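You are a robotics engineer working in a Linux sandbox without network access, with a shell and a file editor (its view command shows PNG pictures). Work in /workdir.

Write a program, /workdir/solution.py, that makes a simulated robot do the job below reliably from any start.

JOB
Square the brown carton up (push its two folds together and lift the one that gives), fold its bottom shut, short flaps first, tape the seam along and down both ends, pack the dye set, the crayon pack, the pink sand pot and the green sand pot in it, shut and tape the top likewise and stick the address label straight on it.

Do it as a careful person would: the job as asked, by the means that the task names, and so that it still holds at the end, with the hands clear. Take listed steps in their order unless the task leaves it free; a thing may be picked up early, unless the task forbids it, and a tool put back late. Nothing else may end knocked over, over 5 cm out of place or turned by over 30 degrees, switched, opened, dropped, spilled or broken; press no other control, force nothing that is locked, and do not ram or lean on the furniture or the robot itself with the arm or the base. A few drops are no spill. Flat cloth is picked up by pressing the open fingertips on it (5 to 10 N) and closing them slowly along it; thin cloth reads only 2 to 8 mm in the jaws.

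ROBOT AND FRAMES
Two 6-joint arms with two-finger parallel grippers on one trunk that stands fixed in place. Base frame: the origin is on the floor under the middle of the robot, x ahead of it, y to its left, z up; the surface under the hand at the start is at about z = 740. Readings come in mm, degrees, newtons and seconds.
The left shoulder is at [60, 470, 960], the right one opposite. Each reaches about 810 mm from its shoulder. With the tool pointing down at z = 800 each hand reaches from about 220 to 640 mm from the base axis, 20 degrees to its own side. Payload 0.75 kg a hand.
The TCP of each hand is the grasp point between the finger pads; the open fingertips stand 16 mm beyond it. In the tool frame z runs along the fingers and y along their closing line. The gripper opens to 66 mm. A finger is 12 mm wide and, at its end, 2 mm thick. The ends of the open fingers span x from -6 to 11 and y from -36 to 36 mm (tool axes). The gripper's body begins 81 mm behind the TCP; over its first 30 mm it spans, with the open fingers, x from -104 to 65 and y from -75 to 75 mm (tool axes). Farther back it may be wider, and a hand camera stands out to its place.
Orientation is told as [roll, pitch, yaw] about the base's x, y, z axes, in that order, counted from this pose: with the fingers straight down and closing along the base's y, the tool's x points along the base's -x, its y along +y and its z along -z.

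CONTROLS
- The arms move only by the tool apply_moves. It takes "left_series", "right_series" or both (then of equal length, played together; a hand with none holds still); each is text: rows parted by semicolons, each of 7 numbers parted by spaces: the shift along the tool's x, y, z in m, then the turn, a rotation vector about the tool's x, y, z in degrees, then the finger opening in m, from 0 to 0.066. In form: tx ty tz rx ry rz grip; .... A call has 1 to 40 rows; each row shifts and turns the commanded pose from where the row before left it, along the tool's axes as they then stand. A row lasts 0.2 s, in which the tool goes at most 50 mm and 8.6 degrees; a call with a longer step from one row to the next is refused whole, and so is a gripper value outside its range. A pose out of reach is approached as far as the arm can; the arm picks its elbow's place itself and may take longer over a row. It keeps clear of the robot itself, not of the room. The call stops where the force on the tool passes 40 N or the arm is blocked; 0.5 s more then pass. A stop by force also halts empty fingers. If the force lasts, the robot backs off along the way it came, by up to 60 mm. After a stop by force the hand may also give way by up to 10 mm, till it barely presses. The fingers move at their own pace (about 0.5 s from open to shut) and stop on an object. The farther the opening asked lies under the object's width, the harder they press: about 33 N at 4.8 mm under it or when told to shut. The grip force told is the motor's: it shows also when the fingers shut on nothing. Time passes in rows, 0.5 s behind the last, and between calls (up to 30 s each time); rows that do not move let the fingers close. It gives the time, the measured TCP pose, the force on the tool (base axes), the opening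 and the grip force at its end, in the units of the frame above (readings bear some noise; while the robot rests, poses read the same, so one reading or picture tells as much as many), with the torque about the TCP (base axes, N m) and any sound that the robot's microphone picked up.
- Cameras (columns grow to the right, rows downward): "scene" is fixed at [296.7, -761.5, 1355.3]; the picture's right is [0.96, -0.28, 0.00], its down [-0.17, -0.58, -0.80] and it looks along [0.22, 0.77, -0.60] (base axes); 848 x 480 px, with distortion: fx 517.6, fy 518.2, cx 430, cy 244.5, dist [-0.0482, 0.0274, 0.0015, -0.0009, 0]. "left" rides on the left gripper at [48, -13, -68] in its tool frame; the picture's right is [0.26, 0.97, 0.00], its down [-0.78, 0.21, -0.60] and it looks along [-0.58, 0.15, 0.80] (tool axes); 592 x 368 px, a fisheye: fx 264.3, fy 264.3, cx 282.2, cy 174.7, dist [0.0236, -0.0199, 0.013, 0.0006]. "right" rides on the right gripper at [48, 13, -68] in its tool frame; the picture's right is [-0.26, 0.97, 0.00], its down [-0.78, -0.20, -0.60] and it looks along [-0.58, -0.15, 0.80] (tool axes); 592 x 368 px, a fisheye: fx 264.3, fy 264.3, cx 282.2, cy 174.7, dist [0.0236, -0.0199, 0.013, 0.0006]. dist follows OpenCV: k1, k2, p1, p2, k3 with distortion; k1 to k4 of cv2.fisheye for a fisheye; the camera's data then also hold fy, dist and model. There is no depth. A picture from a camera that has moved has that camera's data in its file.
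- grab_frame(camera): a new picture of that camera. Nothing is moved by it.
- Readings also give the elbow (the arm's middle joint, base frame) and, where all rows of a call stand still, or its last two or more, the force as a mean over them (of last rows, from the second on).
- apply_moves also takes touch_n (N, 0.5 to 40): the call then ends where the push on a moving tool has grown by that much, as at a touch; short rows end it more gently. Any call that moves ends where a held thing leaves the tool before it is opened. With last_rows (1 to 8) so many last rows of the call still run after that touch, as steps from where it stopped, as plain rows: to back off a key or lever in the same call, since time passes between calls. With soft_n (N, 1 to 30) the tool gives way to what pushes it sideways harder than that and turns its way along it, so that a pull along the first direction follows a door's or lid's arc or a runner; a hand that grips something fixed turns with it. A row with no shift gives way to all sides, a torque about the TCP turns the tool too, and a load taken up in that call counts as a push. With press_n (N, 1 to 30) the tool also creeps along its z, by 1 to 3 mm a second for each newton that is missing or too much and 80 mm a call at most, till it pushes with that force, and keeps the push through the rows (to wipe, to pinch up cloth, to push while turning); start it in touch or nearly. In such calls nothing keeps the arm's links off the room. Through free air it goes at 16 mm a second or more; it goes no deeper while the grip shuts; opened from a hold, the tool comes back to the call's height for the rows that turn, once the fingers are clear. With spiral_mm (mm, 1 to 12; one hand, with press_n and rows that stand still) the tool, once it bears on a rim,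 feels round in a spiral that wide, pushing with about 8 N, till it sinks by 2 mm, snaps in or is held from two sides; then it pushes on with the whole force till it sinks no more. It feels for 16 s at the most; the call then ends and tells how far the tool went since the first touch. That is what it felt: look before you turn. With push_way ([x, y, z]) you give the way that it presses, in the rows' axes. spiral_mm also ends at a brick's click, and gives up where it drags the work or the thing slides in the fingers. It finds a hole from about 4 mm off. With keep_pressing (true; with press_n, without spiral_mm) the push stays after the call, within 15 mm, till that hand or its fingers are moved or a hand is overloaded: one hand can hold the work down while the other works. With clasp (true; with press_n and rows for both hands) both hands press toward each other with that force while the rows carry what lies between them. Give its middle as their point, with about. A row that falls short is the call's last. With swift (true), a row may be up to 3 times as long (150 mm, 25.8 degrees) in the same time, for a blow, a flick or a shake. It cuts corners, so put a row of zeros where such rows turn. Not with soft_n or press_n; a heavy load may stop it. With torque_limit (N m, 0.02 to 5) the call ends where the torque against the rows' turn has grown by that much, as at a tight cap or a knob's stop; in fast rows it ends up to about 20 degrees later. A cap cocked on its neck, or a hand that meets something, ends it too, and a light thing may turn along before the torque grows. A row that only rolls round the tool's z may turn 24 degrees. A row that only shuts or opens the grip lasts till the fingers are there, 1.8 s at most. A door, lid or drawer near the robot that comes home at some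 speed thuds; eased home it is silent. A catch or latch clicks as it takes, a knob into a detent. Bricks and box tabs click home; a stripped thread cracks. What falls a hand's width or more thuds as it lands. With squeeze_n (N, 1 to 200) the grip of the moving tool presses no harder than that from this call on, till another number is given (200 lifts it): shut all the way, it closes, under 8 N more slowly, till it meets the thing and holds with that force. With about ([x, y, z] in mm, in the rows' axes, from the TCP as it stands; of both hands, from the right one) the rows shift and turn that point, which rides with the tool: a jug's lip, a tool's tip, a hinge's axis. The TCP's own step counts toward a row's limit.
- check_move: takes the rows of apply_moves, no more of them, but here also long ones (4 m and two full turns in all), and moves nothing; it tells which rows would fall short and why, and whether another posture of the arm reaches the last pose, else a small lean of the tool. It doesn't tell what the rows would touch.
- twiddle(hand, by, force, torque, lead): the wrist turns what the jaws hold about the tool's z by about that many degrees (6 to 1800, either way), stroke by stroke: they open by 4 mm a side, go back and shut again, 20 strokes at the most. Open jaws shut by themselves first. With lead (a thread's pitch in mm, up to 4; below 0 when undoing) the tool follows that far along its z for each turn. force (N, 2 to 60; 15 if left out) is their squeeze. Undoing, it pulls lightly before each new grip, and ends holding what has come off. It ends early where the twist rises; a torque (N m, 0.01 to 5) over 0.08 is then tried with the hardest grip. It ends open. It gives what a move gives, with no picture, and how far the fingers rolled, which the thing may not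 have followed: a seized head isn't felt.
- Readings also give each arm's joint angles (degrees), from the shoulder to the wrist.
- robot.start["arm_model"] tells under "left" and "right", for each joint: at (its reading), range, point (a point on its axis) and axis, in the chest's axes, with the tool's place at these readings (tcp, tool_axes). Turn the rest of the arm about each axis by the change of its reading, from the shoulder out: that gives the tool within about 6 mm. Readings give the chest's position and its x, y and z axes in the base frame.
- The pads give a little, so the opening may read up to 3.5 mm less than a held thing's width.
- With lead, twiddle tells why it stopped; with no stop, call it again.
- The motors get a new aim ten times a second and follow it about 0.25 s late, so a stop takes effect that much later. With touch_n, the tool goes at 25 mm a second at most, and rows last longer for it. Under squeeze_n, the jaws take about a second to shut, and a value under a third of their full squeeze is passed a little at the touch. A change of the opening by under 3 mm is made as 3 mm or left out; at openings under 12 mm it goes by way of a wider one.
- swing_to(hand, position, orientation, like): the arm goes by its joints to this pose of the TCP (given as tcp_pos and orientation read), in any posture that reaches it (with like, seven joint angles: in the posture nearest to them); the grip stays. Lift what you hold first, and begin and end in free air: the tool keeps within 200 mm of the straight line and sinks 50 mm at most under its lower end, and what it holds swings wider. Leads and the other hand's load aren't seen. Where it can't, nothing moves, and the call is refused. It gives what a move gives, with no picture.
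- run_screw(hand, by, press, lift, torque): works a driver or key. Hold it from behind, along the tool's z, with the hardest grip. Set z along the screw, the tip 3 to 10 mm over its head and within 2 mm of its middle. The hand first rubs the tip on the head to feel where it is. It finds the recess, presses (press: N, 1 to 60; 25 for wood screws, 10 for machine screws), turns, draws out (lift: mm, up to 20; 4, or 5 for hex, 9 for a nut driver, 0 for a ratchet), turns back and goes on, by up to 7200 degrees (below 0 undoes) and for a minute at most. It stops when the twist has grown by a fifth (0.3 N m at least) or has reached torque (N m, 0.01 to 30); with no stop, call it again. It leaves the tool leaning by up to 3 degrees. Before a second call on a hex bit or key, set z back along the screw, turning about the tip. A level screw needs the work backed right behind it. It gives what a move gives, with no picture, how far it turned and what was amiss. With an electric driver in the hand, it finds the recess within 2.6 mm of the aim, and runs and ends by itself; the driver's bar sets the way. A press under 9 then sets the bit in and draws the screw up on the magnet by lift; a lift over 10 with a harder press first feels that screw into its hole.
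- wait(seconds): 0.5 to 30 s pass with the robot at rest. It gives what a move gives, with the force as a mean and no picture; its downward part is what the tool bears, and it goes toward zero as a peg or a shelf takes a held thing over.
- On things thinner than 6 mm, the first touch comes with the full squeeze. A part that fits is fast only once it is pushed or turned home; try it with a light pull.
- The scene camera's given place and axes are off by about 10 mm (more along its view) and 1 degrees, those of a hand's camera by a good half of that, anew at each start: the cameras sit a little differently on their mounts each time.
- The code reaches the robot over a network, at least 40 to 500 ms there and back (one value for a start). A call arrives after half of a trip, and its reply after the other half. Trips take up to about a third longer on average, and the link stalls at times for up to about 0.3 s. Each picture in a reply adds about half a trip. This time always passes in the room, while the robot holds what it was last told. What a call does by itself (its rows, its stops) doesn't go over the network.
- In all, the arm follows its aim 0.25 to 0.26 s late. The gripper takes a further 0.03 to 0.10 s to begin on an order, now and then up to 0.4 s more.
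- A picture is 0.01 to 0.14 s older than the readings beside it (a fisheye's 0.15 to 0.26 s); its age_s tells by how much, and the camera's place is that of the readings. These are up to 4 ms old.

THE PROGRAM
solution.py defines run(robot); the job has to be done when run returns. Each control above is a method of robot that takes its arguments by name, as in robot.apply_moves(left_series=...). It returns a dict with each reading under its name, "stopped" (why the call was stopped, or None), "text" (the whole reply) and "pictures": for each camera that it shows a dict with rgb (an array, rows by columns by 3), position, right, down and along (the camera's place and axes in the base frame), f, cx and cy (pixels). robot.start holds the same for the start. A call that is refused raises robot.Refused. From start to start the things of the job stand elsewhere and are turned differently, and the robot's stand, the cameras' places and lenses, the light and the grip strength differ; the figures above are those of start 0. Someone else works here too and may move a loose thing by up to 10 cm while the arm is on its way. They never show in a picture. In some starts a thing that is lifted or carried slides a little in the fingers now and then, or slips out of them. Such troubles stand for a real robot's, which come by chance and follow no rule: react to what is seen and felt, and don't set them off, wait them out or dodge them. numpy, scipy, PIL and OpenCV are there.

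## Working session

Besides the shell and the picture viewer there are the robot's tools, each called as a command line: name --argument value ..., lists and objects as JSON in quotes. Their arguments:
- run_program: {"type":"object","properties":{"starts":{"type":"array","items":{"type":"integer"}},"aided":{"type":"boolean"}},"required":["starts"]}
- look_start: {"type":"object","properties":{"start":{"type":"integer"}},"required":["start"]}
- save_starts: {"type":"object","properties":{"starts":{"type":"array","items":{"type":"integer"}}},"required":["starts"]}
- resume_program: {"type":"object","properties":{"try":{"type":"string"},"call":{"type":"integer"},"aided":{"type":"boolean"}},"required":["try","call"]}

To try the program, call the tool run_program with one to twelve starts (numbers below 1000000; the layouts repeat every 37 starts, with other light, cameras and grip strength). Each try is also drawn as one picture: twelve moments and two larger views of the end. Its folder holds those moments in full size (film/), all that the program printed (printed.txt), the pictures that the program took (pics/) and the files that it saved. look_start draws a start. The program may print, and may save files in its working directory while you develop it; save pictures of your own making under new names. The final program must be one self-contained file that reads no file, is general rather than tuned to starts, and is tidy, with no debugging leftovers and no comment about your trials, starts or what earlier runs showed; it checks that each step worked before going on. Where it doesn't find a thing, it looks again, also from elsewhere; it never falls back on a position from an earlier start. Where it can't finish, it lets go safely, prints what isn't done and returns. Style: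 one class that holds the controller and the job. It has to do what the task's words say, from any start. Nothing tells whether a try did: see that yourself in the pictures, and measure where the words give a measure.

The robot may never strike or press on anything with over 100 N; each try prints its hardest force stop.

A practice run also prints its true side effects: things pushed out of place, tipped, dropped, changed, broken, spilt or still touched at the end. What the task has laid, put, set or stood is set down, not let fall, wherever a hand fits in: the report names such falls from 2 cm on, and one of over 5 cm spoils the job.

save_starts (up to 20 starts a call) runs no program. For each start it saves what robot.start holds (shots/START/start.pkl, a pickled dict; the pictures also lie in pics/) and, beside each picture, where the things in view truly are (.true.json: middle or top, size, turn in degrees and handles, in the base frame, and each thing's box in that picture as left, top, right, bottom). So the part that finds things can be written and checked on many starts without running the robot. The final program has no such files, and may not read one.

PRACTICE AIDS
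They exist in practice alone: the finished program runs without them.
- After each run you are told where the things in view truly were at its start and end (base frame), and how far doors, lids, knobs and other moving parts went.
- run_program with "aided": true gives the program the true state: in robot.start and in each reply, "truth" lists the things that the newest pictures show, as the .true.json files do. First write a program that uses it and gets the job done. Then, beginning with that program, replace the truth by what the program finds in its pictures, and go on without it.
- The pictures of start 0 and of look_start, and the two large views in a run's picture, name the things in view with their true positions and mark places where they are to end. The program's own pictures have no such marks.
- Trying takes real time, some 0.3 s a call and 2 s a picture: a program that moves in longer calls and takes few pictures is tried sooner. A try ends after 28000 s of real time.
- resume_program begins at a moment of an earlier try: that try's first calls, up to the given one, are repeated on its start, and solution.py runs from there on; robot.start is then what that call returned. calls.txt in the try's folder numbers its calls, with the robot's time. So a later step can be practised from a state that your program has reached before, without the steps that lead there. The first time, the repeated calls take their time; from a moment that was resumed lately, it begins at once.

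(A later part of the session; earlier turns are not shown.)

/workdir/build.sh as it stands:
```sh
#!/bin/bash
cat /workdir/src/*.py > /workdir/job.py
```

```bash
cd /workdir && cat src/h_tape.py src/i_pack.py
```

```text
    # ------------------------------------------------------------------ the tape

    def take_gun(self):
        """Takes the tape gun by its handle, so that the butt rests against the hand."""
        def over(gun, lift=140, back=75, tilt=5, grip=66):
            along = heading(gun["yaw"])
            return goal(gun["p"] - (42 + back) * along - 17 * np.cross(Z, along) + (8 + lift) * Z, lean(along, tilt), grip)

        gun = self.hover("right", "tape gun", over, 900)
        self.go("right", over(gun, 70, 0, 28, 46), over(gun, 0, 0, 28, 46), step=18)
        self.ease_off("right")
        self.go("right", goal(grip=0), hold=1)
        self.lever["right"] = GUN_AXES @ ROLLER
        self.check_gun()
        self.fly(right=goal(self.want("right") + 170 * Z, self.state["right"]["R"], push=3 * Z), step=15)
        self.check_gun()

    def check_gun(self):
        self.check(18 < self.opening("right") < 24.5, "the tape gun doesn't sit in the fingers")

    def put_gun(self):
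        """Lays the tape gun where it belongs, drawing it backward so that it comes to lie flat even if it droops."""
        G = turn(self.gun_home["yaw"] * Z)
        R, back = G @ GUN_AXES.T, -G[:, 0]
        p = self.gun_home["p"] + G @ vec(141, -50, 29) - R @ self.lever["right"]
        self.fly(right=goal(p + 190 * Z - 40 * back, R), step=25, spin=5)
        self.go("right", goal(p + 40 * Z - 8 * back), step=20)
        self.go("right", goal(p + Z, push=O), step=6)
        self.things["tape gun"] = self.gun_home

    def leave_gun(self):
        """Puts the tape gun down if the hand still has it, and takes the hand up."""
        try:
            if self.holds("right"):
                self.put_gun()
        except RuntimeError as trouble:
            self.report(trouble)
            if self.holds("right"):
                self.put_gun()
        self.go("right", goal(grip=46, push=O), hold=1)
        self.lever["right"] = O
        self.fly(right=self.raised("right", self.state["right"], 960))

    def gun_at(self, u, z, pitch, push=O, v=0):
        """A waypoint with the roller's axis over the seam's line and the gun pitched down from a."""
        along, side = cos(pitch) * self.a - sin(pitch) * Z, np.cross(self.a, Z)
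        R = np.column_stack([along, np.cross(side, along), side]) @ GUN_AXES.T
        return goal(self.spot(u, v, z) - R @ self.lever["right"], R, push=push + 2 * Z)

    def dab(self, u, z, pitch, way):
        """Presses the roller on harder and harder till the tape is heard to take. Gives how far in it was aimed."""
        self.heard = ""
        for depth in range(0, 25, 3):
            self.go("right", self.gun_at(u + depth * way @ self.a, z + depth * way[2], pitch, min(depth, 4) * way), step=4)
            if "rip" in self.heard:
                break
        self.check("rip" in self.heard, "the tape doesn't take")
        return depth

    def top_pitch(self, u, rim):
        """The gun's pitch on the top: clear of the left hand, but with the wrist well bent."""
        for pitch in range(104 if u > 50 else 116, 90, -2):
            q = self.solve("right", *map(self.gun_at(u, rim + 12, pitch).get, "pR"), bend=1)
            if q is not None and q[4] > 24 and -110 < q[3] < 0:
                break
        return pitch

    def tape_half(self, rim):
        """Tapes the right end wall and the seam from there past its middle, while the left hand holds the carton."""
        at, pitch = self.gun_at, self.top_pitch(103, rim)
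        self.fly(right=at(150, rim + 25, pitch), step=25, spin=5, hold=2)
        self.sight_gun()
        self.fly(right=at(205, rim + 45, 152), bend=-1, step=25, spin=5, hold=2)
        self.sight_gun()
        self.move(goal(push=3 * self.a - 16 * Z), [at(165, rim - 26, 158), at(138, rim - 30, 158)], step=14)
        self.check_gun()
        self.settle("right")
        self.dab(128, rim - 30, 158, -self.a)
        self.move(goal(push=-16 * Z), [at(150, rim - 25, 158), at(152, rim + 30, 150)], step=12)
        self.fly(right=at(130, rim + 42, pitch), spin=5, hold=2)
        self.sight_gun()
        self.go("right", at(103, rim + 36, pitch), at(103, rim + 22, pitch), step=8)
        self.settle("right")
        height = rim + 14 - self.dab(103, rim + 14, pitch, -Z)
        for u in (72, 42, 12, -18):
            self.heard, pitch = "", self.top_pitch(u, rim)
            self.go("right", at(u, height, pitch, -4 * Z, 3), step=6)
            for _ in range(3):
                if "rip" not in self.heard:
                    height -= 2
                    self.go("right", *[at(u + back, height, pitch, -4 * Z, 3) for back in (35, 0)], step=6)
            self.check("rip" in self.heard, "the tape doesn't run")
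        self.heard = ""
        self.go("right", at(-16, rim + 45, pitch), step=10)
        self.fly(right=at(-6, rim + 52, 154), bend=-1, spin=5)
        self.fly(right=at(205, rim + 70, 154), bend=-1, spin=5, hold=2)
        self.check("snap" in self.heard, "the tape isn't cut")

    def spin_carton(self, rim, by):
        """Turns the carton clockwise, in strokes with two opposite corners between the open fingers, and onto its station."""
        def both(yaw, side, off, z, push=0, shift=O):
            corner = LONG * heading(yaw) + side * WIDE * heading(yaw + 90)
            out = heading(yaw + side * 45)
            return [goal(self.middle + shift + k * (corner + (off - 25) * out) + z * Z, turn(18 * out) @ lean(-k * out, 13), 66, -push * k * out)
                    for k in (-1, 1)]

        end, path = self.yaw - by, []
        while self.yaw > end + .5:
            top, side = max((wrap(self.yaw + 35 * k + 120, 180) - 120, k) for k in (-1, 1))
            first, shift = top - 35 * side, self.station - self.middle
            last = first - min(self.yaw - end, top + 141)
            if not path:
                self.fly(*both(first, side, 25, rim + 35), over=rim + 35)
            path = [both(yaw - 35 * side, side, 30, rim + 35) for yaw in (-100, -70, -45) if path and yaw < top]
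            path += [both(first, side, 20, rim + 25), both(first, side, 18, rim - 28), both(first, side, 0, rim - 28, 4)]
            path += [both(first + t * (last - first), side, 0, rim - 28, 4, min(2 * t, 1) * shift) for t in np.arange(1, 7) / 6]
            path += [both(last, side, 18, rim - 28, 0, shift), both(last, side, 22, rim + 30, 0, shift)]
            self.move(*map(list, zip(*path)), step=14, spin=4)
            self.set_carton(self.station, self.yaw + last - first)
        self.set_carton(self.middle, wrap(self.yaw + 90, 180) - 90)

    def tape(self, side):
        """Tapes the seam and both ends in two overlapping strips."""
        rim = RIM[side]
        for half in (0, 1):
            self.find_carton(side, 25 * (1 - half))
            by = self.yaw - SEAM + 180 * half
            if by > 8:
                self.spin_carton(rim, by)
                self.find_carton(side, 25 * (1 - half))
            self.hold_shut(rim)
            self.persist(lambda: (self.take_gun(), self.tape_half(rim)), self.leave_gun, 5)
            self.go("left", goal(self.want("left") + 60 * Z, push=O), step=15)

    # ------------------------------------------------------------------ the goods

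    def turn_over(self, middle):
        """Clasps the carton by its end walls, rolls it over in the air and sets it on its taped bottom at middle."""
        start, end = 850, RIM["bottom"] + TABLE - 850

        def both(off, z, tilt, roll, push=0):
            ways = self.a, -self.a
            return [goal(self.middle - (LONG + off) * w + z * Z,
                         turn(tilt * np.cross(Z, w)) @ turn(roll * self.a) @ frame(w, Z), 66, push * w) for w in ways]

        self.fly(*both(45, 900, 35, 0), over=960)
        self.move(*map(list, zip(both(15, start, 24, 0))), step=15)
        self.settle(*HANDS, tolerance=2.5)
        self.move(*map(list, zip(both(2, start, 24, 0, 2), both(2, start, 24, 0, 9))), step=5)
        self.move(*map(list, zip(both(2, start + 30, 16, 0, 9), both(2, 925, 0, 0, 9))), step=10, spin=3)
        self.check(max(map(self.lack, HANDS)) < 20, "the carton isn't between the hands")
        self.move(*map(list, zip(*[both(2, 925, 0, roll, 9) for roll in range(30, 181, 30)])), spin=5)
        self.set_carton(middle, self.yaw)
        self.move(*map(list, zip(both(2, 925, 0, 180, 9), both(2, end + 50, 10, 180, 9), both(2, end + 12, 22, 180, 9))), step=12, spin=3)
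        self.move(*map(list, zip(both(2, end - 1, 24, 180, 9), both(2, end - 1, 24, 180, 3), both(25, end + 3, 24, 180))), step=5)
        self.move(*both(60, 930, 40, 180))

    def others(self, name):
        return [thing for key, thing in self.things.items() if key != name]

    def grip_on(self, name, thing, grip, lift=0):
        """A waypoint with the open fingers round a thing's upper sides.

        The grip tells which way the hand leans from the thing's own, by how much, how far ahead of its middle, and how much aside.
        """
        angle, tilt, shift, roll = grip
        way, height = heading(thing["yaw"] + angle), max(thing["dims"][2] - (19 if "pot" in name else 17), 8.5)
        return goal(thing["p"] + shift * way + (height + lift) * Z, turn(roll * way) @ lean(way, tilt), 66)

    def ease(self, hand, name, *poses):
        """How well a hand gets to some poses, by its room from all but one thing and by its joints' reserve; below 0 if it doesn't."""
        if not all(self.reaches(hand, g["p"], g["R"], 1) for g in poses):
            return -99
        joints = [self.solve(hand, g["p"], g["R"], bend=1) for g in poses]
        room = min(gap(g["p"] + np.vstack([fingers(g["grip"]), BODY]) @ g["R"].T, self.others(name)) for g in poses)
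        reserve = min(min(q[2] - BENT, spare(q) - 3, q[4] - 14, 25) for q in joints)
        return min(room - 4, 12) + reserve / 5 - 50 * (room < 4) - 14 * (reserve < 0)

    def best_grip(self, name, thing, *choices):
        """The ease, the hand and the grip of the best way to take a thing, among the given tilts, shifts and rolls."""
        return max((self.ease(hand, name, self.grip_on(name, thing, grip), self.grip_on(name, thing, grip, 65))
                    - (abs(grip[1] - 20) + abs(grip[2]) + 8 * abs(grip[3])) / 20 - 5 * (hand == "right"), hand, grip)
                   for hand, grip in product(HANDS, product(range(0, 360, 20 if "pot" in name else 180), *choices)))

    def packing_grip(self, name, thing):
        return self.best_grip(name, thing, STOWED[name][4:5], STOWED[name][5:], (0,))

    def parking_grip(self, name):
        return self.best_grip(name, self.things[name], (8, 18, 28, 40), *[(0,)] * 2 if "pot" in name else ((-20, 0, 20), (-14, 0, 14)))

    def holds(self, hand):
        return self.opening(hand) > 15 and self.state[hand]["grip"] == 0

    def transfer(self, name, hand, grip, end, over):
        """Takes a thing up and lets go of it at the waypoint end. Tells whether it got there."""
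        def pose(thing, lift=65):
            return self.grip_on(name, {**thing, "yaw": yaw + ("pot" not in name) * wrap(thing["yaw"] - yaw, 180)}, grip, lift)

        def bring(to):
            self.fly(**{hand: goal(vec(*to["p"][:2], over), to["R"])}, over=over, step=25)
            self.check(self.holds(hand), f"the {name} isn't in the fingers")
            self.go(hand, goal(to["p"] + 30 * Z), step=20)
            self.go(hand, goal(to["p"]), step=8, hold=1)

        yaw = self.things[name]["yaw"]
        thing = self.hover(hand, name, pose, 950)
        try:
            self.go(hand, pose(thing, 40), pose(thing, 0), step=12)
            self.ease_off(hand)
            self.go(hand, goal(grip=0), hold=1)
            self.go(hand, goal(pose(thing, 60)["p"]), step=12)
            self.check(self.holds(hand), f"the {name} isn't in the fingers")
            bring(end)
        except RuntimeError as trouble:
            self.report(trouble)
            if not self.holds(hand):
                self.things[name] = {**thing, "p": vec(*(thing["p"] + self.want(hand) - pose(thing)["p"])[:2], TABLE)}
            elif size(self.want(hand) - end["p"]) > 20:
                bring(pose(thing, 0))
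        there = self.holds(hand) and size(self.want(hand) - end["p"]) <= 20
        self.go(hand, goal(grip=62), hold=1)
        self.go(hand, self.raised(hand, self.state[hand], over), step=20)
        return there

    def park(self, name, zones):
        """Moves a thing to a free place outside the zones, from which it can be packed. The right hand only passes it on to the left."""
        ease, hand, grip = self.parking_grip(name)
        self.check(ease > -20, f"no hand gets at the {name}")
        shoulder, zones, found = MIRROR["left"] * SHOULDER, zones if hand == "left" else [], []
        for x, y, swing in product(np.arange(max(self.edges[0] + 55, 255), 600, 20), np.arange(-20, self.edges[1] - 35, 20), (0, -50, 50)):
            place = block(vec(x, y, TABLE), bearing(vec(x, y, 0) - MIRROR[hand] * SHOULDER) + swing - grip[0], GOODS[name])
            points = corners(place, 3)
            room = min(gap(points, self.others(name)) - 18, gap(points, zones) - 8, self.edges[1] - 8 - points[:, 1].max())
            far = size((place["p"] - shoulder)[:2]) - (330 if "pot" in name else 440)
            found.append((min(room, 18) - abs(far) / 20 - abs(swing) / 20 - 99 * (room < 0), len(found), place))
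        for score, _, place in sorted(found)[::-1]:
            self.check(score > -90, f"there is no room for the {name}")
            pose = self.grip_on(name, place, grip)
            if self.ease(hand, name, pose, self.grip_on(name, place, grip, 130)) > 8 and self.packing_grip(name, place)[0] > 8:
                break
        if self.transfer(name, hand, grip, pose, 880):
            self.things[name] = place

    def stowed(self, name):
        """The waypoint at which a thing is let go in the carton, clear of the short flaps' sweep."""
        u, v, base, way, tilt, shift = STOWED[name]
        place = block(self.spot(u, v, TABLE + base), self.yaw, GOODS[name])
        return {**self.grip_on(name, place, (90 * way, tilt, shift, 0)), "R": turn(-u / 4 * self.f) @ lean(way * self.f, tilt)}

    def pack(self, name):
        """Puts a thing in its place in the carton. Tells whether it got there."""
        _, hand, grip = self.packing_grip(name, self.things[name])
        return self.transfer(name, hand, grip, self.stowed(name), 943)

    def shove(self, distance):
        """Pushes the packed carton along its seam with the left hand's open fingers."""
        p = self.spot(-LONG - 5, 0, 800)
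        self.fly(goal(p - 25 * self.a + 125 * Z, lean(self.a, 28), 66), over=930)
        self.go("left", goal(p - 20 * self.a), step=20)
        self.go("left", goal(p), goal(p + distance * self.a, push=2 * self.a), step=8)
        self.go("left", goal(p + (distance - 25) * self.a, push=O), goal(p + (distance - 30) * self.a + 130 * Z), step=20)
        self.set_carton(self.middle + distance * self.a, self.yaw)

    # ------------------------------------------------------------------ the label

    def edgewise(self, p, way, dip, side, grip):
        """A waypoint with one finger over the other, pointing toward way and dipping."""
        return goal(p, frame(cos(dip) * way - sin(dip) * Z, side * np.cross(Z, way)), grip)

    def peel(self, label, dip, side):
        """The waypoints by which a finger scoops up the label's overhanging end till the other meets it, and peels it off."""
        way = heading(label["yaw"] + 90)
        crease = label["p"] + 75 * Z - 19 * way
        ahead, up = cos(dip) * way - sin(dip) * Z, sin(dip) * way + cos(dip) * Z
        scoop = [(crease - 38 * (cos(t * dip) * way - sin(t * dip) * Z) + 21 * ahead + 17 * (1 - t) * up, 34 * (1 - t)) for t in (0, .5, 1)]
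        first, last = scoop[0][0] - 3 * Z, scoop[2][0]
        path = [(first - 25 * way + 70 * Z, 34), (first - 25 * way, 34), (first, 34), *scoop[1:],
                (last - 20 * way + 20 * Z, 0), (last - 40 * way + 110 * Z, 0)]
        return [self.edgewise(p, way, dip, side, grip) for p, grip in path]

    def take_label(self):
        """Peels the label off its feeder. Gives the hand and its camera's side."""
        for distance in (0, 50, 100, 150):
            self.things["carton"] = block(self.spot(distance, 0, TABLE), self.yaw, (2 * LONG + 20, 2 * WIDE + 10, 105))
            ease, hand, dip, side = max((self.ease(h, "label", *self.peel(self.things["label"], dip, side)[:3]) + dip / 10, h, dip, side)
                                        for h, dip, side in product(HANDS, (55, 48, 40, 32), (1, -1)))
            if ease > 8:
                break
        if distance:
            self.shove(distance)
            self.find_carton("top", 0)
        path = self.peel(self.hover(hand, "label", lambda label: self.peel(label, dip, side)[0], 960), dip, side)
        self.go(hand, path[1], step=15)
        self.settle(hand)
        self.go(hand, path[2], step=5)
        self.go(hand, *path[3:5], step=3, hold=3)
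        self.go(hand, *path[5:], step=8)
        return hand, side

    def stick_label(self):
        """Lays the label along the front top flap, far end first; the other hand holds it down and presses it on."""
        hand, side = self.take_label()
        other, way = ("right", self.a) if hand == "left" else ("left", -self.a)
        far = self.spot(0, -33, RIM["top"]) + 57 * way

        def lay(back, up, grip=0):
            return self.edgewise(far - back * way + up * Z, way, 55, side, grip)

        def press(back, tilt):
            p = far - back * way
            self.go(other, goal(self.want(other) + 12 * Z, push=O), goal(p + 12 * Z, lean(-way, tilt)), step=12)
            self.go(other, goal(p + Z, push=-4 * Z), goal(push=-9 * Z), step=4, hold=1)

        self.fly(**{hand: lay(38, 110), other: goal(far + 90 * way + 80 * Z, lean(-way, 44), 44)}, over=RIM["top"] + 125)
        self.settle(hand)
        self.go(hand, lay(38, 80), lay(58, 52), lay(76, 30), lay(84, 15), step=6)
        self.go(other, goal(far - 10 * way + 15 * Z), step=15)
        self.settle(other)
        press(19, 44)
        press(50, 44)
        self.go(hand, lay(86, 15, 12), hold=2)
        self.go(hand, lay(102, 9, 12), lay(135, 12, 12), lay(170, 80, 12), step=5)
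        for back in (70, 86, 104):
            press(back, 40)
        self.go(other, goal(self.want(other) + 60 * Z, push=O), step=15)
```

```bash
cd /workdir && cat src/j_job.py dev.py solution.py sm
```

```text
    # ------------------------------------------------------------------ the job

    def check(self, good, trouble):
        if not good:
            raise RuntimeError(trouble)

    def report(self, trouble):
        print(f"Trying again: {trouble}")

    def persist(self, action, tidy, tries):
        """Tries an action till it works, and tidies up after each try."""
        for left in reversed(range(tries)):
            try:
                return action()
            except RuntimeError as trouble:
                self.check(left, trouble)
                self.report(trouble)
            finally:
                tidy()

    def take_stock(self):
        """Calibrates the arms and finds everything on the table."""
        views = self.survey()
        self.calibrate(views)
        self.balance(views)
        self.edges = self.table_edges(views)
        for name in LOOKS:
            if not self.locate(views, name):
                self.search("right" if name in ("tape gun", "flat carton") else "left", name)

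    def fixtures(self):
        label = self.things["label"]
        self.things["feeder"] = block(label["p"] + 26 * heading(label["yaw"] + 90), label["yaw"], (120, 118, 74))
        return [self.things[name] for name in ("label", "feeder", "tape gun")]

    def choose_station(self):
        """Where the carton is worked on, and how far left of that it is packed. Gives the zones that this takes."""
        fixed, found = self.fixtures(), []
        for x, y in product(range(350, 411, 10), range(-50, 21, 10)):
            self.set_carton(vec(x, y), SEAM)
            above = [(vec(*g["p"][:2], 943) - d * self.a, g["R"], d) for g in map(self.stowed, GOODS) for d in range(0, 120, 10)]
            aside = max((d + 10 for p, R, d in above if not self.reaches("left", p, R)), default=0)
            zones = [block(self.spot(0, 0, TABLE), SEAM + k, (280, 116, 99)) for k in (0, 45, 90, 135)]
            zones += [block(self.spot(u, 0, TABLE), SEAM, dims) for u, dims in (
                (30, (400, 170, 99)), (-aside, (240, 170, 99)), (-aside - 180, (140, 60, 99)))]
            room = min(gap(corners(b, 7), zones) for b in fixed)
            cost = abs(x - 378) / 4 + abs(y + 5) / 6 + max(self.edges[0] + 100 - x, 0) / 2 - 2 * min(room, 18)
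            found.append((cost, x, y, aside, zones))
        _, x, y, self.aside, zones = min(found)
        self.station = vec(x, y, 0)
        return zones

    def squaring_ease(self, flat):
        """How well the hands can square the carton up where it lies."""
        a, (x, y, _) = heading(flat["yaw"]), flat["p"]
        near, far = flat["p"] - 195 * a, flat["p"] + 197 * a
        room = min(gap(corners(b, 7), [flat]) for b in self.things.values())
        return (min(self.ease("left", None, goal(near, lean(a, 30), 66), goal(near + 11 * Z, lean(a, 52), 66)),
                    self.ease("right", None, goal(far, lean(-a, 42), 66)), 4 * room - 8, 13)
                - max(abs(flat["yaw"] + 90) - 7, 0) - max(abs(x - 440) - 35, 0) / 4 - max(self.edges[0] + 110 - x, -190 - y, 0) / 4)

    def choose_place(self):
        """Where the carton is squared up."""
        things, flat, found = self.things, self.things["flat carton"], []
        self.things = dict(enumerate(self.fixtures()))
        for x, y, yaw in product(range(380, 481, 20), range(-240, -39, 20), (-97, -90, -83)):
            place = block(vec(x, y, TABLE), yaw, flat["dims"])
            cost = size(place["p"] - flat["p"]) / 60 + abs(yaw + 90) / 7 + abs(x - 440) / 40 + 3
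            found.append((self.squaring_ease(place) - cost, len(found), place))
        place = max(found + [(self.squaring_ease(flat), -1, flat)])[2]
        self.things = things
        return place

    def make_room(self):
        """Moves the goods out of the way of the carton and the hands."""
        self.gun_home, self.place = self.things["tape gun"], dict(self.choose_place())
        flat, place = self.things["flat carton"], self.place
        zones = self.choose_station() + [{**place, "dims": vec(680, 110, 99)}]
        zones += [block(flat["p"] + t * (place["p"] - flat["p"]), flat["yaw"] + t * (place["yaw"] - flat["yaw"]), (380, 250, 99))
                  for t in np.linspace(.25, 1, 4)]
        for _ in range(10):
            amiss = [name for name in GOODS if gap(corners(self.things[name], 4), zones) < 3
                     or self.packing_grip(name, self.things[name])[0] < 0]
            if not amiss:
                break
            self.park(max(amiss, key=lambda name: self.parking_grip(name)[0] - 6 * ("pot" in name)), zones)
        self.check(not amiss, "there is no room to work")

    def erect(self):
        """Slides the flat carton to its place, opens it and stands it up square."""
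        flat, slant = self.things.pop("flat carton"), 2
        self.set_carton(flat["p"] - 75 * heading(flat["yaw"]), flat["yaw"])
        for _ in range(12):
            slant = self.find_carton("lying", slant)
            flat.update(p=self.spot(75, 0, TABLE), yaw=self.yaw)
            if slant > 20:
                break
            if size(flat["p"] - self.place["p"]) > 15 or abs(self.yaw - self.place["yaw"]) > 4:
                self.drag(flat, self.place)
            else:
                self.square_up()
                slant = 30
        else:
            raise RuntimeError("the carton doesn't open")
        self.stand_up(slant, self.station + 120 * heading(SEAM), SEAM)
        self.find_carton("standing", slant)
        self.lock_square(120)

    def fill(self):
        self.find_carton("bottom", 0)
        self.turn_over(self.station - self.aside * heading(SEAM))
        self.find_carton("open", 0)
        self.things["carton"] = block(self.spot(0, 0, TABLE), self.yaw, (2 * LONG, 2 * WIDE, 175))
        for name in STOWED:
            self.check(any(self.pack(name) for _ in range(3)), f"the {name} isn't in the carton")
            del self.things[name]
        if self.aside:
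            self.shove(self.aside)
        self.find_carton("open", 0)

    def steps(self):
        return (("finding the things", self.take_stock), ("making room", self.make_room), ("squaring the carton up", self.erect),
                ("folding the bottom", lambda: self.shut("bottom")), ("taping the bottom", lambda: self.tape("bottom")),
                ("packing", self.fill), ("folding the top", lambda: self.shut("top")), ("taping the top", lambda: self.tape("top")),
                ("the label", self.stick_label))
"""dev wrapper round job.Packer: logging, truth, states"""
import sys,os,pickle,time,traceback,subprocess
sys.path.insert(0,'/workdir')
from job import *
import job
np.set_printoptions(precision=1,suppress=True,linewidth=200)
DRY=bool(os.environ.get('DRY'))
CAL9={'left':vec(1.11,.45,-.46,-2.86,-1.78,.58,2.4,3.07,-.39,.43,-.1,-.06),'right':vec(.39,.48,-.6,-1.98,-.66,2.39,9.97,1.57,-7.78,.44,-.07,.1)}
def cloud(h,st):
    p,R,e,w=forward(h,st['q']); P=np.vstack([fingers(st['grip']),BODY])@R.T+p
    return P,np.vstack([np.linspace(p-130*R[:,2],w,4),np.linspace(w,e,10)])
STATES={}; T0=time.time()
def load_state(state):
    if isinstance(state,tuple): return pickle.loads(pickle.load(open(f'/workdir/runs/{state[0]}/states.pkl','rb'))[state[1]])
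    return pickle.load(open(f'/workdir/st/{state}.pkl','rb'))
class D(Packer):
    verbose=1
    def __init__(s,robot,state=None):
        if not DRY: sys.stdout=open('log.txt','w',buffering=1)
        s.n=0; s.T={}; s.last=''
        Packer.__init__(s,robot); s.note(robot.start)
        if state: s.__dict__.update(load_state(state)); s.__dict__.pop('verbose',0)
        if isinstance(state,tuple): s.n=state[1]
    def note(s,r):
        for t in r.get('truth',[]):
            n=t['name']
            if n=='sand pot':
                old=[k for k in s.T if k.startswith('sand pot')]; near=sorted((size(vec(*s.T[k]['centre'])-t['centre']),k) for k in old)
                n=near[0][1] if near and (near[0][0]<30 or len(old)>1) else 'sand pot %d'%len(old)
            s.T[n]=t
    def where(s):
        return next((f'{x.name}:{x.lineno}' for x in traceback.extract_stack()[::-1] if x.name not in('where','call','move','go','fly','plan','check','settle','sight_gun','gun_sits','show','raised','wrapper','look')),'')
    def plan(s,paths,*a,**k):
        S=Packer.plan(s,paths,*a,**k)
        if DRY:
            w=set(); n=len(next(iter(S.values())))
            for i in range(n):
                C={h:cloud(h,S[h][i] if h in S else s.state[h]) for h in HANDS}; d=lambda A,B:np.linalg.norm(A[:,None]-B[None],axis=2).min()
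                g=min(d(C['left'][0],C['right'][0])-8,d(C['left'][0],C['right'][1])-40,d(C['left'][1],C['right'][0])-40,d(C['left'][1],C['right'][1])-75)
                if g<15: w.add('HANDS NEAR %d'%(g//10*10))
                for h in S:
                    q=S[h][i]['q']; wr=forward(h,q)[3]
                    if q[2]<BENT-6: w.add(h+' STRETCHED')
                    if spare(q)<2: w.add(h+' LIMIT')
                    if abs(q[4])<10 and not (len(a)>2 and a[2] is not None): w.add(h+' SINGULAR')
                    if gap(C[h][0],[DECK])<15 or (wr[0]<212 and wr[2]<880): w.add(h+' DECK')
                    if C[h][0][20:,2].min()<745: w.add(h+' TABLE')
            if hasattr(s,'W'): s.W|={x+'@'+s.where().split(':')[0] for x in w}
            elif w or os.environ.get('Q'): print('  ',s.where(),n,*sorted(w),*[np.round(S[h][-1]['q']).astype(int) for h in S])
        return S
    def check(s,good,trouble):
        if not DRY: Packer.check(s,good,trouble)
    def call(s,name,**kw):
        r=Packer.call(s,name,**kw); s.n+=1; s.note(r)
        if DRY: return r
        STATES[s.n]=pickle.dumps({**{k:v for k,v in s.__dict__.items() if k not in('robot','views','reply')},'reply':{k:v for k,v in s.reply.items() if k not in('pictures','truth')}})
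        if name in('apply_moves','wait'):
            if s.verbose or r['stopped']:
                print(f"[{s.n}|{s.reply['time_s']:.0f}] {s.where()}",*[s.show(h) for h in HANDS if h+'_series' in kw],(r['stopped'] or '')[:130]+s.roller(),r.get('heard',''),end=''); c=s.cartons(); print('' if c==s.last else ' | '+c); s.last=c
            x={k:r[k] for k in r if not k.startswith(('left','right','chest','stopped in')) and k not in('stopped','text','time_s','truth','pictures','stops so far','heard')}
            if x and name!='wait': print('     ',str(x)[:160])
        return r
    def show(s,h):
        p,R=s.pose(h); i=lambda v:','.join('%.0f'%x for x in v); return f"{h[0]} {i(p)} e {i(p-s.want(h))} g{s.opening(h):.0f} F{size(s.force(h)):.0f}"
    def cartons(s):
        o=[f"{''.join(w[0] for w in k.split()[2:])}{t['now']:.0f}" for k,t in s.T.items() if k.startswith('brown carton ') and 'now' in t and abs(t['now'])>3.5 and k[13:] not in('back wall','right wall')]
        t=s.T.get('brown carton')
        if not t or 'brown carton back wall' not in s.T: return ''
        return '%.0f,%.0f,%.0f y%.0f t%.0f '%(*(vec(*t['centre'])+s.T['brown carton back wall']['centre'])/2,t['yaw'],t['tilt'])+' '.join(sorted(o))
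    def save(s,name):
        if DRY: return
        pickle.dump({k:v for k,v in s.__dict__.items() if k not in('robot','views')},open(f'/workdir/st/{name}.pkl','wb')); print('SAVED',name,'call',s.n,os.getcwd())
    def pic(s,cam): return s.call('grab_frame',camera=cam)['pictures'][cam]
    def take_stock(s):
        if DRY: s.things,s.edges=pickle.load(open(f'/workdir/lay/{s.robot.arg}.pkl','rb')); return
        s.verbose=0; Packer.take_stock(s); s.verbose=1; pickle.dump((s.things,s.edges),open('lay.pkl','wb')); print('EDGES',s.edges,'ERR',s.error)
    def choose_station(s):
        z=Packer.choose_station(s); s.zones=z; print('STATION',s.station,s.aside); return z
    def choose_place(s):
        p=Packer.choose_place(s); f=s.things['flat carton']; s.place=dict(p); print('PLACE',vec(*f['p'][:2],f['yaw']),'->',vec(*p['p'][:2],p['yaw'])); return p
    def park(s,n,z):
        a=s.things[n]['p']; s.zones=z; Packer.park(s,n,z); print('PARKED',n,a[:2],s.things[n]['p'][:2])
    def go_on(s,first=0,last=99):
        for i,(n,f) in enumerate(s.steps()):
            if first<=i<=last:
                if not DRY: print('STEP',i,n,'call',s.n,'wall %.0f cpu %.0f'%(time.time()-T0,time.process_time()))
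                f()
        if not DRY: print('END call',s.n)
    def tfind(s,name):
        if name=='flat carton':
            t=s.T['brown carton']; return block(vec(*t['centre'][:2],TABLE)+75*heading(t['yaw']),t['yaw'],SIZES[name])
        t=s.T[{'tape gun':'red tape gun','pink sand pot':'sand pot 0','green sand pot':'sand pot 1','label':'address label'}.get(name,name)]
        b=block(vec(*t['centre'][:2],TABLE),t['yaw'],SIZES[name])
        return b
    def find_carton(s,form,angle):
        if DRY:
            rg=np.random.default_rng(s.n+int(os.environ.get('SEED',0))*1000); J=float(os.environ.get('JIT',0))
            jit=J*rg.uniform(-1,1,4)*{'lying':(5,5,2,2),'standing':(22,22,14,4),'bottom':(12,12,8,0),'top':(12,12,8,0),'open':(12,12,5,0)}[form]
            s.fit=lambda v,c,sh,g,st:(vec(*g)+jit,1); s.look=lambda h:None
            return Packer.find_carton(s,form,angle)
        g=(*s.middle[:2],s.yaw); a=Packer.find_carton(s,form,angle); t=s.T['brown carton']; b=vec(*s.T['brown carton back wall']['centre']); yaw=s.yaw+wrap(t['yaw']-s.yaw,180)
        c=vec(*t['centre']) if form=='lying' else b-76.75*heading(yaw+90) if form=='standing' else (b+t['centre'])/2
        s.gauge=(s.middle-c)*(1,1,0); print('   CARTON',form,'guess',vec(*g),'seen',vec(*s.middle[:2],s.yaw,a),'err',vec(*(s.middle-c)[:2],s.yaw-yaw),'share %.2f'%s.share,s.cartons()); return a
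    def fit(s,*a):
        r=Packer.fit(s,*a); s.share=r[1]; return r
    def locate(s,views,name,*a):
        if DRY: return s.things[name]
        b=Packer.locate(s,views,name,*a)
        if b is None: print('   NOT SEEN',name,'%.2f'%s.share); return b
        try: t=min((s.tfind(n) for n in ([name] if 'pot' not in name else list(GOODS)[:2])),key=lambda t:size(t['p']-b['p'])); e=vec(*(b['p']-t['p'])[:2],0 if 'pot' in name else wrap(b['yaw']-t['yaw'],180))
        except KeyError: e=None
        print('   SEEN',name,vec(*b['p'][:2],b['yaw']),'err',e,'%.2f'%s.share); return b
    def look(s,h):
        if DRY: return None
        v=Packer.look(s,h)
        if s.verbose: pickle.dump((v,s.T,{k:x for k,x in s.__dict__.items() if k in('error','things','state','middle','yaw','lever','grey')},s.where(),s.pose('right')),open(f"{s.n:03d}_{h}.pkl",'wb'))
        return v
    def sight_gun(s):
        if DRY: return
        s.check_gun(); s.look('right'); s.look('left')
        if 'red tape gun' not in s.T or 'take_gun' in s.where(): return
        G,R=s.gunpose(GUN_AXES); p,T=s.pose('right'); lever=T.T@(G+s.gauge+R@vec(141,-50,0)-p); print('   TRUE LEVER',GUN_AXES.T@lever,'turn',turn_of(GUN_AXES.T@T.T@R))
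        if size((GUN_AXES.T@(lever-s.lever['right']))[::2])>8: s.lever['right']=lever; print('   USED')
        s.check(size(GUN_AXES.T@lever-ROLLER)<35,'slid')
    def holds(s,h): return s.state[h]['grip']==0 if DRY else Packer.holds(s,h)
    def report(s,t):
        if DRY: raise t
        print('TROUBLE',s.n,str(t)[:110],{k:(t['centre'],t['yaw'],t.get('tilt')) for k,t in s.T.items() if k=='red tape gun' and s.lever['right'].any()}); s.pic('scene')
    def roller(s):
        if DRY or 'red tape gun' not in s.T or not s.lever['right'].any(): return ''
        G,R=s.gunpose(GUN_AXES); r=G+R@vec(141,-50,0); p,T=s.pose('right'); t=s.T['brown carton']; a=heading(s.yaw+wrap(t['yaw']-s.yaw,180))
        d=r-(vec(*t['centre'])+s.T['brown carton back wall']['centre'])/2-49.75*Z
        return ' roller %.0f,%.0f,%.0f RO %.0f,%.0f,%.0f'%(d@a,d@np.cross(Z,a),d[2],*GUN_AXES.T@T.T@(r-p))
    def gunpose(s,Rtg):
        from scipy.optimize import least_squares
        t=s.T['red tape gun']; G=vec(*t['centre']); hd=vec(*t['handles'][0])-G; R0=s.pose('right')[1]@Rtg
        def f(x):
            R=turn(x)@R0; return np.r_[R@vec(-93.4,-17,0)-hd,np.degrees(np.arccos(np.clip(R[2,2],-1,1)))-t['tilt'],np.hypot(*R[:2,0])*wrap(bearing(R[:,0])-t['yaw'])]
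        return G,turn(least_squares(f,np.zeros(3)+.01).x)@R0
def guard(f,robot):
    if DRY: return f(robot)
    try: f(robot)
    except Exception as e:
        print('FAIL',repr(e),[f"{x.name}:{x.lineno}" for x in traceback.extract_tb(e.__traceback__)][1:6]); robot.grab_frame(camera='scene')
    pickle.dump(STATES,open('states.pkl','wb'))
import sys; sys.path.insert(0,'/workdir')
from dev import *
def job(robot): D(robot).go_on()
def run(robot): guard(job,robot)
#!/bin/bash
# sm RUN [n]: summary lines + last n lines per start
for d in $(ls -d /workdir/runs/$1_start* | sort -V); do echo "== $(basename $d)"; grep -E "${3:-CARTON|PLACE|STATION|NOT SEEN}" $d/log.txt | cut -c1-170; tail -${2:-3} $d/log.txt | cut -c1-230; done
```

```bash
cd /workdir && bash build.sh
```

```text
(no output)
```

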